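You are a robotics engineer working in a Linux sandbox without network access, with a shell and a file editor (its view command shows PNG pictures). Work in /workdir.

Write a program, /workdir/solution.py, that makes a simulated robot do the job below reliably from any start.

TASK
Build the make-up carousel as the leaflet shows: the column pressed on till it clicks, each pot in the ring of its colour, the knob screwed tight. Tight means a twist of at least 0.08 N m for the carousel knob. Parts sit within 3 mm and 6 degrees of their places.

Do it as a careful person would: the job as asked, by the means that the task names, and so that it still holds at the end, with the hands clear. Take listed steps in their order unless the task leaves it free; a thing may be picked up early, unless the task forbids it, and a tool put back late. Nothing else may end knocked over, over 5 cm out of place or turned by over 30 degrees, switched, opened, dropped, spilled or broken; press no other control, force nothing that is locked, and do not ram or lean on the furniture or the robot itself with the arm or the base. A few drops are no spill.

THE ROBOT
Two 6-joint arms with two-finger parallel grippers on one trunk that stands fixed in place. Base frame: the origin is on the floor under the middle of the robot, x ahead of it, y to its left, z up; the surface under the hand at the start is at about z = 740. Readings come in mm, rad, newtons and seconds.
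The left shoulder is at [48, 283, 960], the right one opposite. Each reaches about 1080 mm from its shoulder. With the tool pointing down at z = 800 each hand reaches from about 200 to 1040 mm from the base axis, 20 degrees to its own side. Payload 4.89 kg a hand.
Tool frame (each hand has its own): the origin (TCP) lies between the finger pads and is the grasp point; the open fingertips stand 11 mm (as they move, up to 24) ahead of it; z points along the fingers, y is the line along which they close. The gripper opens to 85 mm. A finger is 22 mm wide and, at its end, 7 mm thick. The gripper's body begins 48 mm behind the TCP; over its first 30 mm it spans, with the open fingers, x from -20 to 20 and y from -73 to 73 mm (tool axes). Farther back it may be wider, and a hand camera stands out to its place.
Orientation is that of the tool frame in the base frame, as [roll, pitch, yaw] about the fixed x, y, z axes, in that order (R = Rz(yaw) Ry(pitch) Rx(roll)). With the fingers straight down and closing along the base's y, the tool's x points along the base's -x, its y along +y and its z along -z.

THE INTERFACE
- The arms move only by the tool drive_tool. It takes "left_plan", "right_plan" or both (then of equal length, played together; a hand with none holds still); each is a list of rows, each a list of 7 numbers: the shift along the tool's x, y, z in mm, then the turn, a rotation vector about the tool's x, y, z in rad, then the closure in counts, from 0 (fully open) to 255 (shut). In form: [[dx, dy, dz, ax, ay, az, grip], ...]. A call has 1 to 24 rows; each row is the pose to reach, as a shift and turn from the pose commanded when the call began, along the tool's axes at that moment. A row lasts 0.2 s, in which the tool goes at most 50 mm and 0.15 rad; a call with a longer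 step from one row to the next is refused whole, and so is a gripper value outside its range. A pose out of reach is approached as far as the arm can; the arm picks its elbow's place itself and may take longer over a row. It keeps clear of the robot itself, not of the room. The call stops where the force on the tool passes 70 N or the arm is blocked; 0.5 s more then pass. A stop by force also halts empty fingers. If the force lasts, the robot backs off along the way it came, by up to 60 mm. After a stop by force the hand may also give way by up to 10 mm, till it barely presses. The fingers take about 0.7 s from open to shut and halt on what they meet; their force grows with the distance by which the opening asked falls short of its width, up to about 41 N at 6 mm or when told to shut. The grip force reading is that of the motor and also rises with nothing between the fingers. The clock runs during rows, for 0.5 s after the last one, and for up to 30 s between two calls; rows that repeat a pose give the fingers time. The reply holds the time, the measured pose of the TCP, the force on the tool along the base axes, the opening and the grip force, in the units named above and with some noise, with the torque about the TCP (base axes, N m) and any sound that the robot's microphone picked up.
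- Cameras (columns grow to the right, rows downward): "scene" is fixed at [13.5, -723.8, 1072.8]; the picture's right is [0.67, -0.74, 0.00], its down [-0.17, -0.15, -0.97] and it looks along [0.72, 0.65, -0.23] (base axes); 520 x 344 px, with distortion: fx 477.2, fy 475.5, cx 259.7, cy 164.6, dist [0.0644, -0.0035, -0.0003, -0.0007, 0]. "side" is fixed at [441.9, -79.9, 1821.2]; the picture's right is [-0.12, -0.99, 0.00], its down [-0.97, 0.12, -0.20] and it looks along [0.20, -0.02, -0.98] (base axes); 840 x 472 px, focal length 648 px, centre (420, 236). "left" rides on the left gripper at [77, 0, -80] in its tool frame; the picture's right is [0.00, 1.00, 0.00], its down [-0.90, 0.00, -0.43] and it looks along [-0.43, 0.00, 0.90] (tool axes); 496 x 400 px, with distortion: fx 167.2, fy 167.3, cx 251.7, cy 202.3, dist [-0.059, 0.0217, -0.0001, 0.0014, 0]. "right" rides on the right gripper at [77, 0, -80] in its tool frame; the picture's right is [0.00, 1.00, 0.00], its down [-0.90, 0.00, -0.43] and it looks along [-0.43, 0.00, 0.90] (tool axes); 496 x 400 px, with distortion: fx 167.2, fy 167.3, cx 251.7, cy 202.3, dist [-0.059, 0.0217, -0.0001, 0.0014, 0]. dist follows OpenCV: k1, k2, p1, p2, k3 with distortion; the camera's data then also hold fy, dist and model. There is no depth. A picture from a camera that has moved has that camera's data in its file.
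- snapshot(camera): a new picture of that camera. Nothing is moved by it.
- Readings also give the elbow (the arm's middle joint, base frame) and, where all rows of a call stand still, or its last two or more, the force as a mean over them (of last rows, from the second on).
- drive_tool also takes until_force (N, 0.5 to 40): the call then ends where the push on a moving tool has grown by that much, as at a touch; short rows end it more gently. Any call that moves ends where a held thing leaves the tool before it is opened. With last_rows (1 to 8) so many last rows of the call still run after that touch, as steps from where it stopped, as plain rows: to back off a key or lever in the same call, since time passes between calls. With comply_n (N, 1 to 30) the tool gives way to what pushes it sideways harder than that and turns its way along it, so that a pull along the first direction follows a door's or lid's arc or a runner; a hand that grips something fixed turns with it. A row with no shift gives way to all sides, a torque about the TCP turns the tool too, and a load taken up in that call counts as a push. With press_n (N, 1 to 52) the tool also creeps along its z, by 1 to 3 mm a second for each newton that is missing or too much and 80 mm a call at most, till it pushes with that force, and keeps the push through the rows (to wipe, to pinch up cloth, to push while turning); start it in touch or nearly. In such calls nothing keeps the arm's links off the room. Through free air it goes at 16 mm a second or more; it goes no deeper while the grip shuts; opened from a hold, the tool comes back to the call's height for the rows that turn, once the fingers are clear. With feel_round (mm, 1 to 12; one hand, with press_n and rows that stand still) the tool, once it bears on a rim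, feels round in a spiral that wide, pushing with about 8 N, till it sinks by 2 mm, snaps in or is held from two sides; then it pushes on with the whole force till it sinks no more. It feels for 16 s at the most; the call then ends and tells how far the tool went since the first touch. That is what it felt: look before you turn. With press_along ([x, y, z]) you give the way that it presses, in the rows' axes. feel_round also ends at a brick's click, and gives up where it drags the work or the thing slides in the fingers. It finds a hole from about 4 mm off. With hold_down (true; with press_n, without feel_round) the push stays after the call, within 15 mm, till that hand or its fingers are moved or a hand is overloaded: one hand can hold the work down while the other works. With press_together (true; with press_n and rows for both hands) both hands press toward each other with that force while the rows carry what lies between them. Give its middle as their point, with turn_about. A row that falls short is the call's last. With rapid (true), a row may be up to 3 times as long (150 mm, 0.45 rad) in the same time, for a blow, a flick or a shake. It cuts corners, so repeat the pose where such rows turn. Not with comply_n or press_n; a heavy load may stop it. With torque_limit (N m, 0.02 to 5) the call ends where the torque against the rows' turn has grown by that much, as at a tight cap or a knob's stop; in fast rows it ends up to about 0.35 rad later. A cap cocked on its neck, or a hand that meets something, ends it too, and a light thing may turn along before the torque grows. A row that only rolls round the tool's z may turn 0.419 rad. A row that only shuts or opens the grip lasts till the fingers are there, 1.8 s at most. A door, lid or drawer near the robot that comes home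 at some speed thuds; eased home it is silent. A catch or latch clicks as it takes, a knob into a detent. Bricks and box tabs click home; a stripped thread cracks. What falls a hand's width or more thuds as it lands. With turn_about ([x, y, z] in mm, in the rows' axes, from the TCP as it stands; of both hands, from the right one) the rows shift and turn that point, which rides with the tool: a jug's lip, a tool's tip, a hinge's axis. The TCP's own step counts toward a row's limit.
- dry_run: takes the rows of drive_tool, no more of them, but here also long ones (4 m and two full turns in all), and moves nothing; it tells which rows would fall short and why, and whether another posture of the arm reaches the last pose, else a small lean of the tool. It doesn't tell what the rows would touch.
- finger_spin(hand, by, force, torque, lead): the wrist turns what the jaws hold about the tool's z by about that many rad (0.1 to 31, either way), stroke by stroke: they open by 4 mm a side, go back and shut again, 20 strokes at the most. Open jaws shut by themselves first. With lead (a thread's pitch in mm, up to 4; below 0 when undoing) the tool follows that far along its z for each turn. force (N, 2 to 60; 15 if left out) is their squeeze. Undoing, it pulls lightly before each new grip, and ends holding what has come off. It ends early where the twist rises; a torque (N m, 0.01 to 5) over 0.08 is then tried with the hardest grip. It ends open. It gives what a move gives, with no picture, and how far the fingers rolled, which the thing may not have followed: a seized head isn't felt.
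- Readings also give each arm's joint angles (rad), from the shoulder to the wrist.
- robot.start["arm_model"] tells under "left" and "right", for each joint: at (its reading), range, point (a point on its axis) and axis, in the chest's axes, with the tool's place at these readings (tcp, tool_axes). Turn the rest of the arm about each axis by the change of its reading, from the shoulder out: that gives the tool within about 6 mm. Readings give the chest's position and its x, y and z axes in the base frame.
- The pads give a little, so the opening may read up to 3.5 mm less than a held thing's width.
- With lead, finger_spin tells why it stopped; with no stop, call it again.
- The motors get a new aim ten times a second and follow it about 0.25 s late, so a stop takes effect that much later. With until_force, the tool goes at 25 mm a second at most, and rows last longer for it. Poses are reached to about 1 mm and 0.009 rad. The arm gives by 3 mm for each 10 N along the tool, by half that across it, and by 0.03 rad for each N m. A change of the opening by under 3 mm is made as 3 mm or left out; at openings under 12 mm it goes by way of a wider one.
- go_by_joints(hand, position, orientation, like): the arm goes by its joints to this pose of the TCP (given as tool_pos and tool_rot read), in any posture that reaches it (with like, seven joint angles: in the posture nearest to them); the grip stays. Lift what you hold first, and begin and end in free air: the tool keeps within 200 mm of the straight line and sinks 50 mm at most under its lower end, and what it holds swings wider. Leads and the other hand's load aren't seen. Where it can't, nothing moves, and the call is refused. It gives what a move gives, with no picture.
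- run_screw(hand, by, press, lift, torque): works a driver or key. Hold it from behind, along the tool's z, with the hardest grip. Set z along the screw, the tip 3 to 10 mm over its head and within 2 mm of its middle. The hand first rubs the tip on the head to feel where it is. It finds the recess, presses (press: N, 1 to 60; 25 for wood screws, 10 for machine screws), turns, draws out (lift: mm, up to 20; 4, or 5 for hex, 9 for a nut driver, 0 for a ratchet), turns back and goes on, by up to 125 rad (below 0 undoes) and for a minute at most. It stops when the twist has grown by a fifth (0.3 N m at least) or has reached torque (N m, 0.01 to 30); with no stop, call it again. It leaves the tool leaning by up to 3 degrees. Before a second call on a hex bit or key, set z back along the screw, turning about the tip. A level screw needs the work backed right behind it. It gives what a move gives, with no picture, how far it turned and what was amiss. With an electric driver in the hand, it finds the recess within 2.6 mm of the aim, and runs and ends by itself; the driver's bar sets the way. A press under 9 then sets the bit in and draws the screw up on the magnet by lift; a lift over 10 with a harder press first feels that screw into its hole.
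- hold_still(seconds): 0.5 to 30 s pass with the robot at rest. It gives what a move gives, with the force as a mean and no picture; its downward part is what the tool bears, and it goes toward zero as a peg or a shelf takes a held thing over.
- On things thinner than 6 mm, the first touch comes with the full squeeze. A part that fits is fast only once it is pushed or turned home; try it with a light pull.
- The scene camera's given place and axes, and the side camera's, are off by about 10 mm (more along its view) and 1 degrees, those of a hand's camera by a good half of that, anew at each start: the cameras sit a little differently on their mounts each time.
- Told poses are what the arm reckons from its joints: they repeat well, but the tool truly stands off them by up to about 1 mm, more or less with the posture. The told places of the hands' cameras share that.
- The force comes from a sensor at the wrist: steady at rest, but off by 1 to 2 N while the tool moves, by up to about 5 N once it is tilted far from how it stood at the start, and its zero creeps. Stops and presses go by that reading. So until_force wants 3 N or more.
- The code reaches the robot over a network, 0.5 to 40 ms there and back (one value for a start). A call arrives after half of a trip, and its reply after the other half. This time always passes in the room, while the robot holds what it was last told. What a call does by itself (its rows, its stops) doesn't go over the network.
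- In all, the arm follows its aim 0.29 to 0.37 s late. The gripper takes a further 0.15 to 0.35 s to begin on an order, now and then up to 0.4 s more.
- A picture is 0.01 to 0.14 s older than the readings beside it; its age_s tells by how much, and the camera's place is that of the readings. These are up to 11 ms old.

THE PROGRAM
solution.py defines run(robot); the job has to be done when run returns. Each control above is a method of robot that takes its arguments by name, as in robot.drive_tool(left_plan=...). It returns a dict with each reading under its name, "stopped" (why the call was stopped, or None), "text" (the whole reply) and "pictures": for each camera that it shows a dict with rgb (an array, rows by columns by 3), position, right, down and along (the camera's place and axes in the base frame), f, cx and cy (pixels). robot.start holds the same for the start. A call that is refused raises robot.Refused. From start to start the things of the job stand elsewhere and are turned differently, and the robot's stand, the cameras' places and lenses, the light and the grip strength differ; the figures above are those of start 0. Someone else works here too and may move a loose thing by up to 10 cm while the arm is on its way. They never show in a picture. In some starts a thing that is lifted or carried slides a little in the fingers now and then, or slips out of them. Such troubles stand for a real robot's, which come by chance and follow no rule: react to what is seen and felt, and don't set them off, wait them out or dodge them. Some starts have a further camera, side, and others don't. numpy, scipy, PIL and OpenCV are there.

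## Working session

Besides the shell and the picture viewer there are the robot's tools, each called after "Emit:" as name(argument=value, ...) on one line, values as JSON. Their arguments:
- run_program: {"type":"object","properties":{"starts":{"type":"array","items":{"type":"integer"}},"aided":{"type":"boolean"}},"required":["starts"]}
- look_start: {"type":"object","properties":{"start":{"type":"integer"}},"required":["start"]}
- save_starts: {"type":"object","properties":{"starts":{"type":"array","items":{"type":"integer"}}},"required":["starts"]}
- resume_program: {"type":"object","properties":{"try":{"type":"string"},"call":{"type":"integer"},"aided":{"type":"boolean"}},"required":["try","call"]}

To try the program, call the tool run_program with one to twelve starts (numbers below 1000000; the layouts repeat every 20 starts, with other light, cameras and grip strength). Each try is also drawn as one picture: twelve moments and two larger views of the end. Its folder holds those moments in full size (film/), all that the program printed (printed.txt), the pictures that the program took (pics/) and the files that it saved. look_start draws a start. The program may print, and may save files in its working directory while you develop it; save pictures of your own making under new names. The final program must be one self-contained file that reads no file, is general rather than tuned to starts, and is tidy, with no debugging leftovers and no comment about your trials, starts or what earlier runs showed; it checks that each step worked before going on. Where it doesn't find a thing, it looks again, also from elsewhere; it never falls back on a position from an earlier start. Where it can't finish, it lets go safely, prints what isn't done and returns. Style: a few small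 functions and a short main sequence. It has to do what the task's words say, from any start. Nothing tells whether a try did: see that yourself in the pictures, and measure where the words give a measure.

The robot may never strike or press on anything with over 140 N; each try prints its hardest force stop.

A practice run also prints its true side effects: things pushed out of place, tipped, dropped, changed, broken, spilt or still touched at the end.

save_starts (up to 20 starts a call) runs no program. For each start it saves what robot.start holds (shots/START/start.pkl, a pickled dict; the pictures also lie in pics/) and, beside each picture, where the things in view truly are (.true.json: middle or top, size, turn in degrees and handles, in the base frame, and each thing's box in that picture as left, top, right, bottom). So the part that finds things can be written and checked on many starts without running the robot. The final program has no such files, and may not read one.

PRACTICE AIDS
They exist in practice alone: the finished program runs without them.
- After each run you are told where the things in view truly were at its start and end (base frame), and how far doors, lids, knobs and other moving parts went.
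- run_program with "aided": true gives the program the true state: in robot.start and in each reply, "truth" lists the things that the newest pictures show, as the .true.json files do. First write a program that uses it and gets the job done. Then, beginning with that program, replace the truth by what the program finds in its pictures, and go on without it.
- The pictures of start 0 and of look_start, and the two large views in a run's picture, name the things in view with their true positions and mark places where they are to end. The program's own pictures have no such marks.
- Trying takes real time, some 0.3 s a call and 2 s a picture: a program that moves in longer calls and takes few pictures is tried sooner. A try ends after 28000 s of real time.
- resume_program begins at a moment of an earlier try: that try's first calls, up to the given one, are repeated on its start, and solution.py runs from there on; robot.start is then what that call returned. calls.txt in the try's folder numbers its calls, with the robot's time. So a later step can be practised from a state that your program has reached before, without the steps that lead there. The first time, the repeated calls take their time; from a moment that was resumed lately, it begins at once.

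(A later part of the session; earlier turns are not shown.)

View /workdir/v.png

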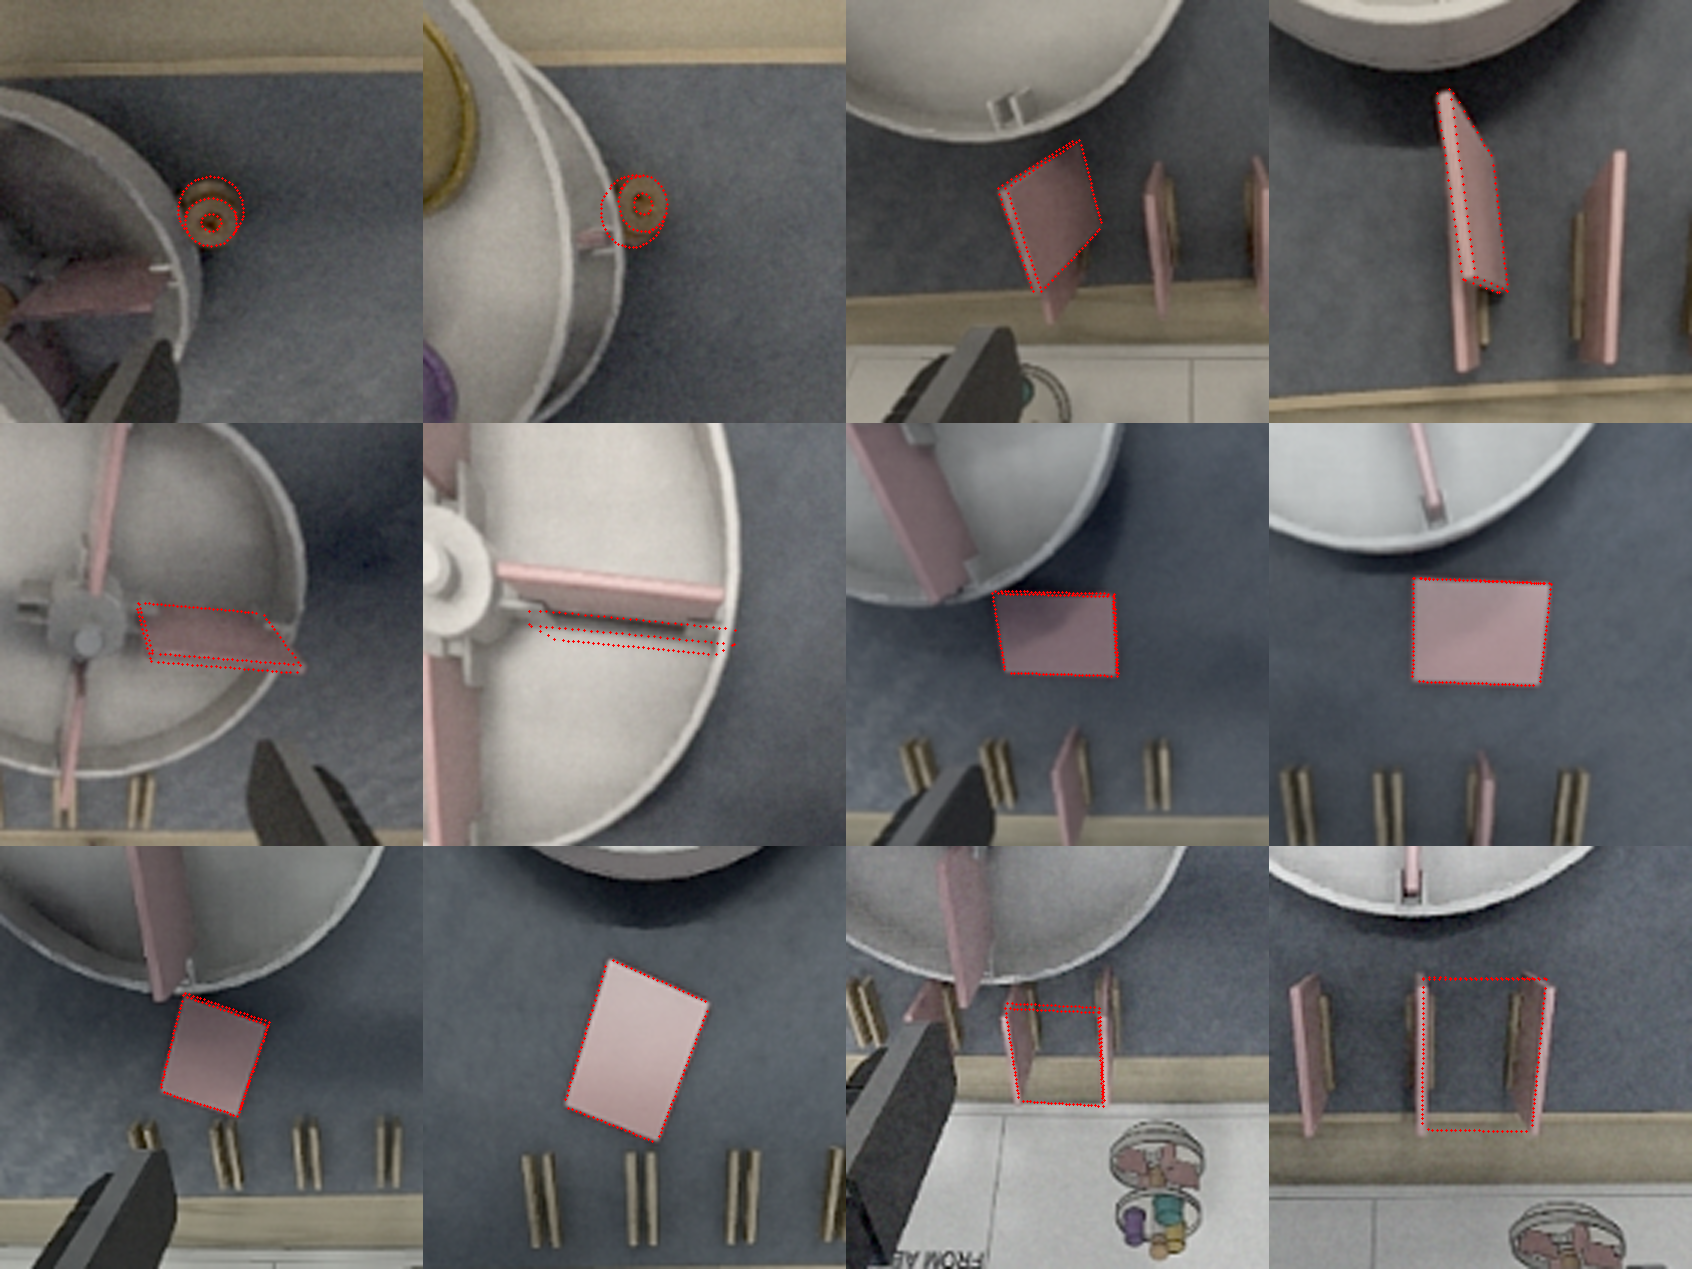

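```bash
cd /workdir; cat dev/build.sh; wc -l src/*; cat src/a_head.py src/b_shapes.py src/c_view.py
```

```text
#!/bin/bash
cd /workdir; cat src/[a-z]_*.py > solution.py
if [ "$1" != final ]; then cat dev/dbg.py >> solution.py; fi
if [ "$1" = drop ]; then cat dev/drop.py >> solution.py; fi
python3 -c "import ast;ast.parse(open('solution.py').read())" && python3 -m pyflakes solution.py 2>/dev/null | head; wc -l solution.py
   89 src/a_head.py
  145 src/b_shapes.py
  174 src/c_view.py
  181 src/d_find.py
  164 src/e_hand.py
  215 src/f_table.py
  411 src/g_job.py
 1379 total
"""Build the make-up carousel with two arms, guided by the hand cameras and by touch.

Lengths are in mm, angles in rad, forces in N. A pose is a 4 x 4 matrix in the base frame.
A part's own frame has its origin in the middle of its underside and z along its axis.
"""
import functools
import itertools

import cv2
import numpy as np
from scipy.optimize import least_squares
from scipy.spatial.transform import Rotation

TABLE = 740.0
FELT = TABLE + 8
UP = np.array([0.0, 0.0, 1.0])


class Trouble(Exception):
    """A step that cannot be finished."""


# ---------------------------------------------------------------- poses

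def pose(position=(0, 0, 0), turn=(0, 0, 0)):
    matrix = np.eye(4)
    matrix[:3, :3] = cv2.Rodrigues(np.array(turn, float))[0]
    matrix[:3, 3] = position
    return matrix


def frame(position, axes):
    return pose(position, Rotation.from_matrix(np.transpose(axes)).as_rotvec())


def apply(matrix, points):
    return np.asarray(points, float) @ matrix[:3, :3].T + matrix[:3, 3]


def relative(frame, other):
    return np.linalg.solve(frame, other)


def turn_of(matrix):
    return Rotation.from_matrix(matrix[:3, :3]).as_rotvec()


def step_of(matrix):
    """A pose as six numbers: its shift and its rotation vector."""
    return np.r_[matrix[:3, 3], turn_of(matrix)]


def between(first, second, share):
    return first @ pose(*np.split(share * step_of(relative(first, second)), 2))


def shifted(matrix, shift):
    return pose(shift) @ matrix


def turned(axis, angle):
    """The motion that turns things about a pose's z axis."""
    return axis @ pose(turn=angle * UP) @ np.linalg.inv(axis)


def downward(position, yaw=0.0, tilt=0.0):
    """Tool pose with the fingers down; a negative tilt brings the camera lower."""
    return pose(position, yaw * UP) @ pose(turn=(0, np.pi + tilt, 0))


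def lean_of(matrix):
    return np.arccos(np.clip(matrix[2, 2], -1, 1))


def from_above(tool):
    return lean_of(tool) > np.pi - 1.15


def heading(angle):
    return np.stack([np.cos(angle), np.sin(angle), np.zeros_like(angle)], -1)


def unit(vectors):
    return vectors / (np.linalg.norm(vectors, axis=-1, keepdims=True) + 1e-9)


def apart(a, b):
    return np.linalg.norm((np.asarray(a)[..., :2] - np.asarray(b)[..., :2]), axis=-1)


# ---------------------------------------------------------------- shapes of the parts

class Turned:
    """A round body, given by closed (radius, height) profiles that run anticlockwise."""

    def __init__(self, *profiles):
        self.profiles = [np.array(profile, float) for profile in profiles]
        self.radius, self.height = np.vstack(self.profiles).max(0)
        self.middle = self.height / 2 * UP
        self.spacing = max(2.0, self.radius / 16)
        self.section = np.zeros((700, 250), np.uint8)
        for profile in self.profiles:
            corners = np.round(2 * profile + [0, 10]).astype(np.int32)
            cv2.fillPoly(self.section, [corners], 1)
        self.section = cv2.erode(self.section, np.ones((3, 3), np.uint8))
        self.cloud = np.vstack([circle(radius, height) for profile in self.profiles
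                                for corner, after in zip(profile, np.roll(profile, -1, 0))
                                for radius, height in np.linspace(corner, after, int(apart(corner, after) / 3) + 2)])

    def hides(self, points, eye):
        """Which of the points this body covers from the eye, all in its own frame."""
        steps = np.arange(1.5, 230, 1.5)[:, None]
        rays = points[:, None] + unit(eye - points)[:, None] * steps
        rows = np.clip(2 * rays[..., 2] + 10.5, 0, 699).astype(int)
        columns = np.clip(2 * np.hypot(rays[..., 0], rays[..., 1]) + 0.5, 0, 249).astype(int)
        return self.section[rows, columns].any(1)

    def outline(self, eye):
        """Points on the edges and silhouettes that the eye sees, and their tangents."""
        points, tangents = [], []
        for profile in self.profiles:
            for before, corner, after in zip(np.roll(profile, 1, 0), profile, np.roll(profile, -1, 0)):
                for piece in (self.rim(before, corner, after, eye), self.flank(corner, after, eye)):
                    points.append(piece[0])
                    tangents.append(piece[1])
        points, tangents = np.vstack(points), np.vstack(tangents)
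        seen = ~self.hides(points, eye)
        return points[seen], tangents[seen]

    def rim(self, before, corner, after, eye):
        count = int(2 * np.pi * corner[0] / self.spacing)
        out = heading(np.arange(count) * 2 * np.pi / max(count, 1))
        points = corner[0] * out + corner[1] * UP
        sides = unit(np.array([corner - before, after - corner]))
        faced = [((dz * out - dr * UP) * (eye - points)).sum(1) > 0 for dr, dz in sides]
        sharp = sides[0] @ sides[1] < 0.5
        keep = (faced[0] | faced[1] if sharp else faced[0] ^ faced[1]) & (np.linalg.det(sides) > 0)
        return points[keep], np.cross(UP, out[keep])

    def flank(self, corner, after, eye):
        dr, dz = after - corner
        cosine = (corner[0] + dr / dz * (eye[2] - corner[1])) / np.hypot(*eye[:2]) if dz > 0 else 1
        if abs(cosine) >= 1:
            return np.zeros((2, 0, 3))
        out = heading(np.arctan2(eye[1], eye[0]) + np.arccos(cosine) * np.array([-1, 1]))
        along = dr * out + dz * UP
        seen = np.linalg.norm(np.cross(along[0], unit(eye)))
        count = int(seen / self.spacing + 0.5)
        shares = (np.arange(count)[:, None, None] + 0.5) / max(count, 1)
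        points = corner[0] * out + corner[1] * UP + shares * along
        return points.reshape(-1, 3), np.tile(unit(along), (count, 1))


class Plate:
    """A flat part that stands on edge, with its length along x."""

    def __init__(self, length, thickness, height):
        self.half = np.array([length, thickness, height]) / 2
        self.radius, self.height, self.middle = length / 2, height, height / 2 * UP
        self.cloud = self.middle + list(itertools.product(*(np.linspace(-h, h, int(h) + 1) for h in self.half)))

    def hides(self, points, eye):
        rays = eye - points + 1e-9
        ends = (np.array([-1, 1])[:, None, None] * self.half + self.middle - points) / rays
        return ends.max(0).min(1) > np.maximum(ends.min(0).max(1), 0.01)

    def outline(self, eye):
        points, tangents = [], []
        for axis, a, b in itertools.product(range(3), (-1, 1), (-1, 1)):
            normals, along = np.roll([0, a, b], axis), np.eye(3)[axis]
            centre = self.middle + normals * self.half
            if (normals * (eye - centre)).max() > 0:
                seen = np.linalg.norm(np.cross(along * self.half, unit(eye - centre)))
                shares = np.linspace(-0.9, 0.9, max(2, int(seen)))
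                points += [centre + share * along * self.half for share in shares]
                tangents += [along] * len(shares)
        return np.array(points), np.array(tangents)


def circle(radius, height):
    return radius * heading(np.linspace(0, 2 * np.pi, int(2 * radius) + 2)) + height * UP


def cup(radius, height, wall=3):
    return [(0, 0), (radius - 2, 0), (radius, 2), (radius, height), (radius - wall, height),
            (radius - wall, wall), (0, wall)]


SHAPES = {
    "foot": Turned([(0, 0), (68, 0), (68, 10), (8, 16), (8, 49), (6, 52), (0, 52)]),
    "bearing": Turned([(8.5, 0), (12.5, 0), (12.5, 1), (21, 1), (21, 0), (25, 0),
                       (25, 14), (21, 14), (21, 13), (12.5, 13), (12.5, 14), (8.5, 14)]),
    "large tray": Turned([(8.5, 0), (90, 0), (90, 24), (87, 24), (87, 4), (16, 4), (16, 34), (7, 34),
                          (7, 46), (0, 46), (0, 23), (8.5, 23)]),
    "divider": Plate(62, 4, 46),
    "column": Turned([(7, 0), (14, 0), (14, 74), (7, 74), (7, 124), (4, 124), (4, 138), (0, 138), (0, 13), (7, 13)]),
    "small tray": Turned([(7.5, 0), (78, 0), (78, 14), (75, 14), (75, 4), (13, 4), (13, 50), (7.5, 50)]),
    "yellow": Turned(cup(21, 40)),
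    "purple": Turned(cup(17, 48)),
    "teal": Turned(cup(25, 34)),
    "knob": Turned([(4.5, 0), (12, 0), (12, 14), (16, 17), (16, 25), (15, 28.5), (12, 30.3), (0, 31), (0, 14), (4.5, 14)]),
}
POTS = ("yellow", "purple", "teal")
RINGS = {pot: Turned(np.add([(0.5, 0), (4, 0), (4, 7), (0.5, 7)], (SHAPES[pot].radius, 0))) for pot in POTS}
COLOURS = {"divider": "pink", "column": "copper", "knob": "copper", **{pot: pot for pot in POTS}}
TINTS = {  # log ratios: red over green, and (as the imaginary part) yellow over blue
    "white": [0], "felt": [-0.06 - 0.11j], "wood": [0.07 + 0.2j, 0.1 + 0.32j, 0.11 + 0.45j],
    "copper": [0.2 + 0.42j, 0.29 + 0.65j], "pink": [0.22 + 0.15j, 0.32 + 0.2j],
    "yellow": [0.15 + 0.65j, 0.2 + 1j], "purple": [0.12 - 0.22j, 0.25 - 0.4j], "teal": [-0.3 - 0.12j, -0.6 - 0.3j],
}


def fingertip(opening):
    """How far the fingertips stand ahead of the TCP at this opening."""
    return np.sqrt(57.15 ** 2 - (opening / 2 - 5.5) ** 2) - 32.6


def gripper_blocks(opening):
    """The corners of convex blocks that enclose the fingers, their links and the palm."""
    gap, tip = opening / 2, fingertip(opening)
    finger = [(11, gap, tip), (11, gap + 8, tip), (12, gap, tip - 38), (13, gap + 16, tip - 38)]
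    links = finger[2:] + [(20, gap + 22, tip - 42), (20, gap, tip - 44), (20, 8, -70), (20, gap + 30, -55), (20, 73, -78)]
    palm = [(18, 0, -50), (18, 45, -50), (34, 0, -78), (34, 45, -78)]
    return [np.vstack([np.multiply(block, (face, side, 1)) for face in (-1, 1)])
            for block in (finger, links, palm) for side in (-1, 1)]


@functools.lru_cache
def hand_cloud(opening):
    """Points all over the gripper, its camera and the wrist, in the tool frame."""
    camera = np.array(list(itertools.product((45, 102), (-25, 25), (-68, -125))))
    chords = [np.linspace(a, b, 5) for block in gripper_blocks(opening) + [camera]
              for a, b in itertools.combinations(block, 2)]
    return np.vstack(chords + [circle(42, -85)[::4], circle(50, -130)[::4], circle(62, -180)[::4]])

# ---------------------------------------------------------------- pictures

class View:
    """A hand camera's picture. Mount and white are that camera's offset and colour cast."""

    def __init__(self, picture, mount, white, tool, opening):
        self.told = frame(picture["position"], [picture["right"], picture["down"], picture["along"]])
        self.mount, self.white, self.tool, self.rgb = mount, white, tool, picture["rgb"]
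        self.focal = np.array([picture["f"], picture.get("fy", picture["f"])])
        self.centre = np.array([picture["cx"], picture["cy"]])
        self.distortion = picture.get("dist", [0] * 5)
        self.image = cv2.GaussianBlur(self.rgb.astype(np.float32), (0, 0), 0.7)
        self.contrast = opponents(self.image)
        self.grain = grain(opponents(np.log(self.image + 20)))
        self.open = self.past_gripper(opening)

    def camera(self):
        return self.told @ pose(self.mount[:3], self.mount[3:] / 100)

    def project(self, points):
        local = apply(np.linalg.inv(self.camera()), points)
        x, y = np.moveaxis(local[..., :2] / np.maximum(local[..., 2:], 1), -1, 0).clip(-3, 3)
        k1, k2, p1, p2, k3 = self.distortion
        r2 = np.minimum(x * x + y * y, 4.5)
        radial = 1 + r2 * (k1 + r2 * (k2 + r2 * k3))
        return np.stack([x * radial + 2 * p1 * x * y + p2 * (r2 + 2 * x * x),
                         y * radial + 2 * p2 * x * y + p1 * (r2 + 2 * y * y)], -1) * self.focal + self.centre

    def past_gripper(self, opening):
        """Mask of the pixels that the gripper leaves free."""
        covered = np.zeros(self.image.shape[:2], np.uint8)
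        for corners in gripper_blocks(opening):
            cv2.fillConvexPoly(covered, cv2.convexHull(self.project(apply(self.tool, corners)).astype(np.int32)), 1)
        covered[[0, -1]] = covered[:, [0, -1]] = 1
        return 1 - cv2.dilate(covered, np.ones((7, 7), np.uint8)).astype(np.float32)

    def showing(self, colour, pixels):
        """1 at those of the pixels that are nearest to this colour, else 0."""
        red, green, blue = np.moveaxis(np.log(sample(self.image, pixels) / self.white + 8), -1, 0)
        tint = red - green + 1j * ((red + green) / 2 - blue)
        gaps = {name: np.abs(tint[..., None] - tints).min(-1) for name, tints in TINTS.items()}
        return np.float32(gaps[colour] <= np.min(list(gaps.values()), 0))

    def sees(self, points, blockers=()):
        """Which of the points are in the picture, and hidden neither by the gripper nor by a (shape, pose)."""
        visible = sample(self.open, self.project(points)) > 0.99
        for shape, place in blockers:
            inverse = np.linalg.inv(place)
            visible[visible] = ~shape.hides(apply(inverse, points[visible]), apply(inverse, self.camera()[:3, 3]))
        return visible

    def trace(self, shape, place, blockers=()):
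        """The visible outline of a shape: its points, their pixels and the normals there."""
        points, tangents = shape.outline(apply(np.linalg.inv(place), self.camera()[:3, 3]))
        pixels = self.project(apply(place, points))
        normals = unit(self.project(apply(place, points + 0.1 * tangents)) - pixels)[:, ::-1] * [1, -1]
        keep = self.sees(apply(place, points), blockers)
        return points[keep], pixels[keep], normals[keep]

    def edges_near(self, pixels, normals, span):
        """For each pixel, the offset along its normal to the likeliest edge and how clear that is."""
        offsets = np.arange(-span - 1, span + 1.1, 0.5)
        profile = sample(self.contrast, pixels[:, None] + normals[:, None] * offsets[:, None], cv2.INTER_CUBIC)
        slope = np.linalg.norm(profile[:, 2:] - profile[:, :-2], axis=2)
        before, here, after = slope[:, :-2], slope[:, 1:-1], slope[:, 2:]
        peak = (here >= before) & (here > after)
        offsets = offsets[2:-2] + 0.25 * (before - after) / np.minimum(before - 2 * here + after, -1e-6)
        best = np.arange(len(pixels)), np.argmax(peak * here / (1 + (offsets / span) ** 2), 1)
        strength = peak[best] * here[best] / (profile[..., 0].mean(1) + 35)
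        return offsets[best] * peak[best], strength / (strength + 0.03)

    def agreement(self, pixels, normals):
        """From -1 to 1: how well the picture's edges at these pixels run across these normals."""
        x, y = normals[..., 0], normals[..., 1]
        return (sample(self.grain, pixels) * np.stack([x * x - y * y, 2 * x * y], -1)).sum(-1)


def colour_cast(views):
    """The colour of the brightest things in these pictures, which are white."""
    pixels = np.vstack([view.image[::4, ::4].reshape(-1, 3) for view in views])
    white = pixels[pixels[:, 2] >= np.percentile(pixels[:, 2], 98)].mean(0) * (0.99, 1, 1.01)
    return white / white.mean()


def sample(image, pixels, method=cv2.INTER_LINEAR):
    flat = np.asarray(pixels, np.float32).reshape(-1, 2)
    padded = np.resize(flat, (len(flat) // 1000 + 1, 1000, 2))
    values = cv2.remap(image, padded, None, method).reshape(-1, *image.shape[2:])
    return values[:len(flat)].reshape(np.shape(pixels)[:-1] + image.shape[2:])


def opponents(image):
    """Brightness and two colour differences; these count more, as shadows hardly change them."""
    return cv2.transform(image, np.array([[0.58, 0.58, 0.58], [2.2, -2.2, 0], [1.1, 1.1, -2.2]]))


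def grain(image):
    """Edge direction at each pixel as a doubled-angle vector, of length 1 on clear edges."""
    gx, gy = (cv2.Sobel(image, cv2.CV_32F, dx, 1 - dx, scale=1 / 8) for dx in (1, 0))
    energy = (gx * gx + gy * gy).sum(2)
    noise = 6 * np.median(energy[energy > 0])
    return np.dstack([(gx * gx - gy * gy).sum(2), 2 * (gx * gy).sum(2)]) / (energy + noise)[..., None]


# ---------------------------------------------------------------- fitting shapes to pictures

def slide(shape, place, views, span, blockers=()):
    """Shift a shape sideways to where its outline best agrees with the pictures."""
    steps = np.arange(-span, span + 0.1, 2.0)
    shifts = np.array(list(itertools.product(steps, steps, (-4, 0, 4))))
    total = np.zeros(len(shifts))
    for view in views:
        points, pixels, normals = view.trace(shape, place, blockers)
        points = apply(place, points)
        rates = np.array([view.project(points + axis) - pixels for axis in np.eye(3)])
        total += (view.agreement(pixels + np.tensordot(shifts, rates, 1), normals) - 0.3).sum(1)
    return shifted(place, shifts[total.argmax()]), total.max()


def swivel(axis, pieces, views, blockers):
    """The turn about an axis at which some round (shape, pose) pieces best agree with the pictures."""
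    angles = np.arange(-0.35, 0.35, 0.005)
    total = np.zeros(len(angles))
    for view, (shape, place) in itertools.product(views, pieces):
        points, _, normals = view.trace(shape, place, [blocker for blocker in blockers if blocker[1] is not place])
        shifts = np.array([(turned(axis, angle) @ place - place)[:3, 3] for angle in angles])
        total += view.agreement(view.project(apply(place, points) + shifts[:, None]), normals).sum(1)
    return angles[total.argmax()]


def refine(shape, place, views, doubt, blockers=(), axes=np.eye(4), spans=(4, 3, 2, 1.5), mount=None):
    """Pull a shape's outline onto the edges in the pictures.

    The doubt says how far it may be off along and about the given axes. With a mount,
    that camera offset is fitted too.
    """
    pivot = axes.copy()
    pivot[:3, 3] = apply(place, shape.middle)
    local = relative(pivot, place)
    doubt = np.r_[doubt, [] if mount is None else [10, 10, 10, 2, 2, 2]]
    free = np.diag(doubt)[doubt > 0]
    values = (np.r_[np.zeros(6), [] if mount is None else mount] / doubt.clip(1e-9))[doubt > 0]

    def placed(values):
        change = values @ free
        if mount is not None:
            mount[:] = change[6:]
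        return pivot @ pose(change[:3], change[3:6]) @ local

    def misfit(values):
        at = placed(values)
        return np.concatenate([values * 0.5] + [weights * ((view.project(apply(at, points)) - targets) * normals).sum(1)
                                                for view, points, targets, normals, weights in matches])

    for span in spans:
        matches = []
        for view in views:
            points, pixels, normals = view.trace(shape, placed(values), blockers)
            offsets, weights = view.edges_near(pixels, normals, span)
            matches.append((view, points, pixels + offsets[:, None] * normals, normals, weights))
        values = least_squares(misfit, values, loss="soft_l1", f_scale=0.3, max_nfev=8).x
    return placed(values)


def support(shape, place, views, blockers=()):
    """For every visible point of the outline, from 0 to 1: whether the pictures show an edge there."""
    found = [[0.0]]
    for view in views:
        _, pixels, normals = view.trace(shape, place, blockers)
        offsets, weights = view.edges_near(pixels, normals, 1.5)
        found.append((weights > 0) * view.agreement(pixels, normals).clip(0) * np.exp(-(offsets / 1.2) ** 2))
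    return np.concatenate(found)
```

```bash
cd /workdir; cat src/d_find.py src/e_hand.py
```

```text
# ---------------------------------------------------------------- finding parts

CELL = 3.0
RING_ORBIT = 44
AREA = (260, -680), (980, 600)
LEVELS = {"divider": [34], "column": [28, 46, 64]}
RIMS = {"foot": (10, 65, 71), "large tray": (24, 85, 92), "small tray": (14, 73, 80), "bearing": (14, 7, 26)}


def floor_grid(low, high, height):
    x, y = np.meshgrid(np.arange(low[0], high[0], CELL), np.arange(low[1], high[1], CELL), indexing="ij")
    return np.dstack([x, y, np.full_like(x, height)])


def overlay_views(views, grid, measure):
    """Average what the views measure at the points of a level grid, trusting steep views most."""
    total, weights = 0, 0.02
    for view in views:
        pixels = view.project(grid)
        weight = sample(view.open, pixels) * unit(view.camera()[:3, 3] - grid)[..., 2].clip(0) ** 4
        total, weights = total + weight * measure(view, pixels), weights + weight
    return total / weights


def roundness(view, pixels, inner, outer):
    """How well the edges round each grid point follow circles of these radii."""
    steps = np.arange(-32, 33) * CELL
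    offsets = steps + 1j * steps[:, None]
    band = (abs(offsets) > inner) & (abs(offsets) < outer)
    kernel = band * np.exp(2j * np.angle(offsets)) / band.sum()
    edges = grain(np.log(sample(view.image, pixels) + 20)) * sample(view.open, pixels)[..., None]
    return cv2.filter2D(edges[..., 0], -1, kernel.real) + cv2.filter2D(edges[..., 1], -1, kernel.imag)


def likely_spots(name, views, low, high, level, taken=(), count=3):
    """The likeliest places of a part within a rectangle, leaving out the taken (centre, radius) discs."""
    if name in RIMS:
        height, inner, outer = RIMS[name]
        grid = floor_grid(np.subtract(low, outer), np.add(high, outer), level + height)
        heat = overlay_views(views, grid, lambda view, pixels: roundness(view, pixels, inner, outer))
        tinted = overlay_views(views, grid, lambda view, pixels: 1 - sum(view.showing(c, pixels) for c in ("white", "felt")))
        heat *= 1 - cv2.GaussianBlur(tinted, (0, 0), outer / 2 / CELL)
    else:
        heat, size = 0, 7 if name in ("divider", "column") else 0.6 * SHAPES[name].radius
        for height in LEVELS.get(name, [18]):
            grid = floor_grid(np.subtract(low, 60), np.add(high, 60), level + height)
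            share = overlay_views(views, grid, lambda view, pixels: view.showing(COLOURS[name], pixels))
            heat += cv2.GaussianBlur(share, (0, 0), size / CELL) - 2 * cv2.GaussianBlur(share, (0, 0), 50 / CELL)
    heat[(grid[..., :2] < low).any(-1) | (grid[..., :2] > high).any(-1)] = 0
    for centre, radius in taken:
        heat[apart(grid, centre) < radius] = 0
    spots = []
    while len(spots) < count and heat.max() > 0.08:
        patches = cv2.connectedComponents(np.uint8(heat > 0.6 * heat.max()))[1]
        spots.append(np.r_[grid[patches == patches.flat[heat.argmax()]][:, :2].mean(0), level])
        heat[(apart(grid, spots[-1]) < 36) | (heat == heat.max())] = 0
    return spots


def find_board(views):
    """The parts board's pose and half sizes, from the felt that covers it."""
    grid = floor_grid(*AREA, FELT)
    felt = overlay_views(views, grid, lambda view, pixels: view.showing("felt", pixels)) > 0.5
    _, labels, stats, _ = cv2.connectedComponentsWithStats(cv2.morphologyEx(np.uint8(felt), cv2.MORPH_OPEN, np.ones((5, 5))))
    patch = labels == 1 + stats[1:, cv2.CC_STAT_AREA].argmax()
    centre, size, degrees = cv2.minAreaRect(np.float32(grid[patch][:, :2]))
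    yaw = np.radians((degrees + 45) % 90 - 45)
    return pose((*centre, TABLE), yaw * UP), np.sort(size) / 2 + 6


def centred(name, middle, turn):
    return pose(middle) @ turn @ pose(-SHAPES[name].middle)


def usual_rests(name, spot):
    """The usual ways in which a part rests at a spot: pose, doubt of its turn, and how usual it is."""
    shape = SHAPES[name]
    around = np.arange(12) * np.pi / 6
    level, loose, half = (0, 0, 0), (0.15, 0.15, 0.2), shape.height / 2
    ways = [(pose(), half, level, 1), (pose(), half, loose, 0.8)]
    if name == "divider":
        ways = [(pose(turn=yaw / 2 * UP) @ pose(turn=(roll, 0, 0)), height, loose, 1)
                for roll, height in ((0, half), (np.pi / 2, 2)) for yaw in around]
    elif name in COLOURS:
        ways += [(pose(turn=(np.pi, 0, 0)), half, level, 0.9)]
        ways += [(pose(turn=np.pi / 2 * heading(yaw)), shape.radius, (0.02, 0.02, 0.2), 0.8) for yaw in around]
    if name in ("bearing", "knob", *POTS):
        ways += [(pose(turn=0.27 * heading(yaw)), half, loose, 0.8) for yaw in around[::2]]
    return [(centred(name, spot + height * UP, turn), doubt, usual) for turn, height, doubt, usual in ways]


def colour_share(name, place, views, blockers=()):
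    shape = SHAPES[name]
    shares = []
    for view in views:
        points = view.trace(shape, place, blockers)[0]
        inside = points * ([0.9, 0, 1] if name == "divider" else [0.7, 0.7, 0.85]) + 0.15 * shape.middle
        shares.append(view.showing(COLOURS[name], view.project(apply(place, inside))))
    return np.concatenate(shares).sum() / max(sum(map(len, shares)), 1)


def best_fit(name, rests, views, span):
    """Starting from these rests, the pose that explains the pictures best, and the evidence for it."""
    shape = SHAPES[name]
    tries = [(*slide(shape, place, views, span), doubt, usual) for place, doubt, usual in rests]
    fits = []
    for place, _, doubt, usual in sorted(tries, key=lambda found: -found[1] * found[3])[:6]:
        place = refine(shape, place, views, (10, 10, 5, *doubt), spans=(3, 3, 2, 1.5))
        if name == "divider" and place[2, 2] < 0:
            place = place @ pose(2 * shape.middle, (np.pi, 0, 0))
        fits.append((place, usual * (support(shape, place, views) - 0.2).sum()))
    return max(fits, key=lambda fit: fit[1])


def colour_rating(name, view, others):
    """A function that tells how much of the part's colour the picture has at rows of pixels; others may hide it."""
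    image = view.showing(COLOURS[name], np.dstack(np.meshgrid(*map(np.arange, view.open.shape[::-1]))))
    for shape, place in others:
        cv2.fillConvexPoly(image, cv2.convexHull(view.project(apply(place, shape.cloud)).astype(np.int32)), 0.4)
    image = cv2.GaussianBlur(np.where(view.open, image, np.float32(0.4)), (0, 0), 1.5)
    return lambda pixels: sample(image, pixels).mean(1)


def rim_rating(view):
    """A function that tells how well the picture's edges run along loops of pixels."""
    image = cv2.GaussianBlur(view.grain * view.open[..., None], (0, 0), 2.5)

    def rate(pixels):
        x, y = np.moveaxis(unit(np.roll(pixels, 1, 1) - np.roll(pixels, -1, 1)), -1, 0)
        return (sample(image, pixels) * np.stack([y * y - x * x, -2 * x * y], -1)).sum(-1).mean(1)
    return rate


def fallen_rests(name, spot, views, others):
    """Ways in which a part may lie near a spot after a fall: a random search that breeds from the likeliest poses."""
    shape, random, count = SHAPES[name], np.random.default_rng(), 12000
    if name in COLOURS:
        points = random.choice(shape.cloud[shape.cloud[:, 2] < 124], 80)  # the column's tip is of steel
        ratings, turns = [colour_rating(name, view, others) for view in views], Rotation.random(count)
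    else:
        points = heading(np.arange(48) * np.pi / 24) * (shape.radius - 1) + RIMS[name][0] * UP
        ratings, turns = [rim_rating(view) for view in views], Rotation.from_rotvec(random.normal(0, 0.25, (count, 3)))
    middles = np.c_[spot[:2] + random.uniform(-45, 45, (count, 2)), random.uniform(TABLE, spot[2] + 75, count)]
    for spread in (10, 8, 6, 5, 4, 3, 2, 1, 1):
        placed = np.float32(middles[:, None] + (points - shape.middle) @ turns.inv().as_matrix())
        ranking = np.argsort(-sum(rate(view.project(placed)) for rate, view in zip(ratings, views)))
        parents, noise = np.resize(ranking[:25 * spread], 4000), random.normal(0, spread, (4000, 6)) * random.random((4000, 1))
        noise[0] = 0
        middles = middles[parents] + noise[:, :3]
        turns = Rotation.from_rotvec(noise[:, 3:] / max(shape.radius, shape.height / 2)) * turns[parents]
    turns = [pose(turn=turns[0].as_rotvec()) @ pose(turn=(x, y, 0)) for x in np.arange(-2, 3) * 0.08 for y in np.arange(-2, 3) * 0.08]
    if name == "column":
        turns += [turn @ pose(turn=(np.pi, 0, 0)) for turn in turns]
    if name in ("knob", *POTS):  # too stubby for their colour to tell how they are turned
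        turns += [pose(turn=lean * heading(yaw)) for lean in np.arange(0.05, 3.1, 0.3) for yaw in np.arange(0, 6.28, 0.3 / np.sin(lean))]
    return [(centred(name, middles[0], turn), (0.2, 0.2, 0.2), 0.9) for turn in turns]


def slot_angle(tray, views):
    """How far the large tray's slots are turned, from its bright pairs of ribs; 0 if these are hidden."""
    angles = np.radians(np.arange(-45, 45, 0.25))
    out = heading(angles[:, None] + np.arange(4) * np.pi / 2)[:, :, None]
    ribs = apply(tray, [out * np.r_[20:29:2, 78:85][:, None] + 24 * UP + side * np.cross(UP, out) for side in (-4.5, 0, 4.5)])
    score = 0
    for view in views:
        left, gap, right = np.log(sample(view.image, view.project(ribs)).sum(-1) + 30)
        score += ((np.minimum(left, right) - gap).clip(-0.2, 0.2) * view.sees(ribs).all(0)).sum((1, 2))
    return angles[score.argmax()] if score.max() > 2 else 0


def ring_angles(tray, views):
    """In which direction from the small tray's axis the ring of each colour lies, a third of a turn apart."""
    angles = np.radians(np.arange(360))
    shares = {}
    for pot in POTS:
        circles = apply(tray, RING_ORBIT * heading(angles)[:, None] + circle(SHAPES[pot].radius + 2, 9))
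        shares[pot] = sum((view.showing(pot, view.project(circles)) * view.sees(circles)).mean(1) for view in views)
    _, first, thirds = max((sum(shares[pot][(first + third) % 360] for pot, third in zip(POTS, thirds)), first, thirds)
                           for first in range(360) for thirds in ((0, 120, 240), (0, 240, 120)))
    return {pot: np.radians(first + third) for pot, third in zip(POTS, thirds)}


# ---------------------------------------------------------------- one arm

ELBOW_UP = (0, 0.5, 0, 1.5, 2, 1.57, 0)
WRIST_LEVEL = (0.3, 0.6, 0, 2.2, 1.2, -1.36, 0)
PITCH = 1.25


class Hand:
    """An arm with its gripper and camera. Aim is the commanded pose of the tool, tool the measured one."""

    def __init__(self, robot, name):
        self.robot, self.name, self.side = robot, name, 1 if name == "left" else -1
        self.model = {key: np.array(value, float) for key, value in robot.start["arm_model"][name].items()}
        self.chest = frame(robot.start["chest position"], robot.start["chest axes"])
        self.flange = frame(self.model["tcp"], self.model["tool_axes"])
        self.base = apply(self.chest, self.model["point"][0])
        self.home = downward((430, self.side * 480, 1050))
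        self.mount, self.white = np.zeros(6), np.ones(3)
        self.closure, self.load, self.hold, self.gripped, self.clicked = 0, None, None, 0, False
        self.read(robot.start)

    def read(self, reply):
        self.reply = reply
        self.tool = self.aim = pose(self.reading("tool_pos"), Rotation.from_euler("xyz", self.reading("tool_rot")).as_rotvec())
        self.opening = float(self.reading("opening"))
        self.clicked |= any(line.startswith("heard") and "snap" in line for line in reply.get("text", "").splitlines())

    def reading(self, key):
        return np.array(self.reply[f"{self.name}_{key}"], float)

    def forward(self, joints):
        """The tool's pose at these joint angles, and a point and the axis of each joint."""
        link, points, axes = self.chest, [], []
        for point, axis, angle in zip(self.model["point"], self.model["axis"], joints - self.model["at"]):
            points.append(apply(link, point))
            axes.append(link[:3, :3] @ axis)
            link = link @ pose(point, axis * angle) @ pose(-point)
        return link @ self.flange, np.array(points), np.array(axes)

    def solve(self, target, posture=ELBOW_UP):
        """Joint angles for a tool pose, well inside the arm's limits and above the table, or None."""
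        joints = np.array(posture, float)
        for _ in range(40):
            tool, points, axes = self.forward(joints)
            error = np.r_[target[:3, 3] - tool[:3, 3], 200 * turn_of(target @ np.linalg.inv(tool))]
            if np.linalg.norm(error) < 0.5:
                easy = 0.35 < joints[3] < 2.75 and abs(np.sin(joints[5])) > 0.35 and abs(joints[6]) < 2.9
                return joints if easy and points[4:6, 2].min() > TABLE + 110 else None
            rates = np.c_[np.cross(axes, tool[:3, 3] - points), 200 * axes].T
            change = rates.T @ np.linalg.solve(rates @ rates.T + 100 * np.eye(6), error)
            joints = np.clip(joints + change * min(1, 0.4 / abs(change).max()), *self.model["range"].T)
        return None

    def reaches(self, *targets):
        return all(self.solve(target) is not None for target in targets)

    def within_reach(self, target):
        """The pose itself, or the nearest one toward the arm's base that it can take."""
        for distance in range(0, 300, 15):
            nearer = shifted(target, distance * unit((self.base - target[:3, 3]) * (1, 1, 0)))
            if self.reaches(nearer):
                return nearer
        return target

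    def route(self, target):
        """The poses from here to a target; a wide turn gets one halfway, to go round as the wrist allows."""
        middle, here, there = between(self.aim, target, 0.5), self.reading("joint angles"), self.solve(target)
        if there is None or abs(there - here)[6] + np.linalg.norm(turn_of(relative(self.aim, target))) < 2.5:
            return [self.aim, target]
        middle[:3, :3] = self.forward((here + there) / 2)[0][:3, :3]
        return [self.aim, middle, target]

    def carried(self):
        """The pose of the held part."""
        return self.tool @ np.linalg.inv(self.hold)

    def cloud(self):
        """Points on the hand and on what it holds, in the tool frame."""
        load = [apply(np.linalg.inv(self.hold), self.load.shape.cloud[::5])] if self.load else []
        return np.vstack([hand_cloud(round(self.opening))] + load)

    def drive(self, steps, **options):
        rows = [[*map(float, step), self.closure] for step in steps]
        self.read(self.robot.drive_tool(**{f"{self.name}_plan": rows}, **options))
        if self.load and self.opening < self.gripped - 2.5:
            part, self.load = self.load, None
            part.place, part.fallen = self.carried(), True
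            raise Trouble(f"the {part.kind} slipped out of the fingers")

    def move(self, *waypoints, pace=45, **options):
        """Drive through the waypoints in straight lines. False where a touch or a limit ended that early."""
        path = []
        for start, end in zip((self.aim, *waypoints), waypoints):
            shift, turn = np.linalg.norm(np.split(step_of(relative(start, end)), 2), axis=1)
            count = int(max(shift / pace, turn / 0.13) + 0.998)
            path += [between(start, end, min(row / count, 1)) for row in range(1, count + 2) if count]
        for first in range(0, len(path), 22):
            start, rows = self.aim, path[first:first + 22]
            self.drive([step_of(relative(start, row)) for row in rows + rows[-1:]], **options)
            if self.reply["stopped"] or np.linalg.norm(rows[-1][:3, 3] - self.tool[:3, 3]) > 5:
                return False
            self.aim = between(rows[-1], self.tool, 0.3)
        return True

    def go(self, *waypoints, **options):
        if not self.move(*waypoints, **options):
            raise Trouble(f"the {self.name} hand was stopped on its way")

    def stay(self, rows=1, **options):
        aim = self.aim
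        self.drive(np.zeros((rows, 6)), **options)
        if not options and np.linalg.norm((aim - self.tool)[:3, 3]) < 1.5:
            self.aim = aim

    def set_opening(self, opening, wait=True):
        self.closure = int(255 * np.clip(1 - opening / 85, 0, 1))
        if wait:
            self.stay()

    def press(self, force, **options):
        """Push straight down with this force, then ease off."""
        self.stay(10, press_n=force, press_along=list(map(float, -self.tool[2, :3])), **options)
        for _ in range(3):
            load = self.reading("contact_force")[2]
            if load > 5:
                self.drive([np.r_[0.3 * load * self.tool[2, :3], 0, 0, 0]] * 3)

    def swing(self, target, posture):
        """Go to a pose in another posture of the arm. False if the robot finds no way."""
        angles = Rotation.from_matrix(target[:3, :3]).as_euler("xyz")
        try:
            self.read(self.robot.go_by_joints(hand=self.name, position=target[:3, 3].tolist(),
                                              orientation=angles.tolist(), like=list(posture)))
        except self.robot.Refused:
            return False
        return True

    def spin(self, angle):
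        """Screw on what is between the fingers, then open and come back to the same pose. True if the twist rose."""
        start = self.aim
        self.read(self.robot.finger_spin(hand=self.name, by=angle, force=20, torque=0.15, lead=PITCH))
        rose = "twist" in (self.reply["stopped"] or "")
        self.set_opening(self.opening, wait=False)
        self.go(*self.route(start)[1:])
        return rose

    def tighten(self, torque):
        """Turn with the hardest grip, in small steps, till the wrist feels this torque. False if it doesn't."""
        start, opening = self.aim, self.opening
        self.set_opening(0)
        rest = self.reading("wrist_torque")[2]
        for _ in range(50):
            self.go(self.aim @ pose(turn=0.007 * UP))
            if self.reading("wrist_torque")[2] - rest > torque:
                return True
        self.set_opening(opening)
        self.go(start)
        return False

    def view(self):
        picture = self.robot.snapshot(camera=self.name)["pictures"][self.name]
        return View(picture, self.mount, self.white, self.tool, self.opening)
```

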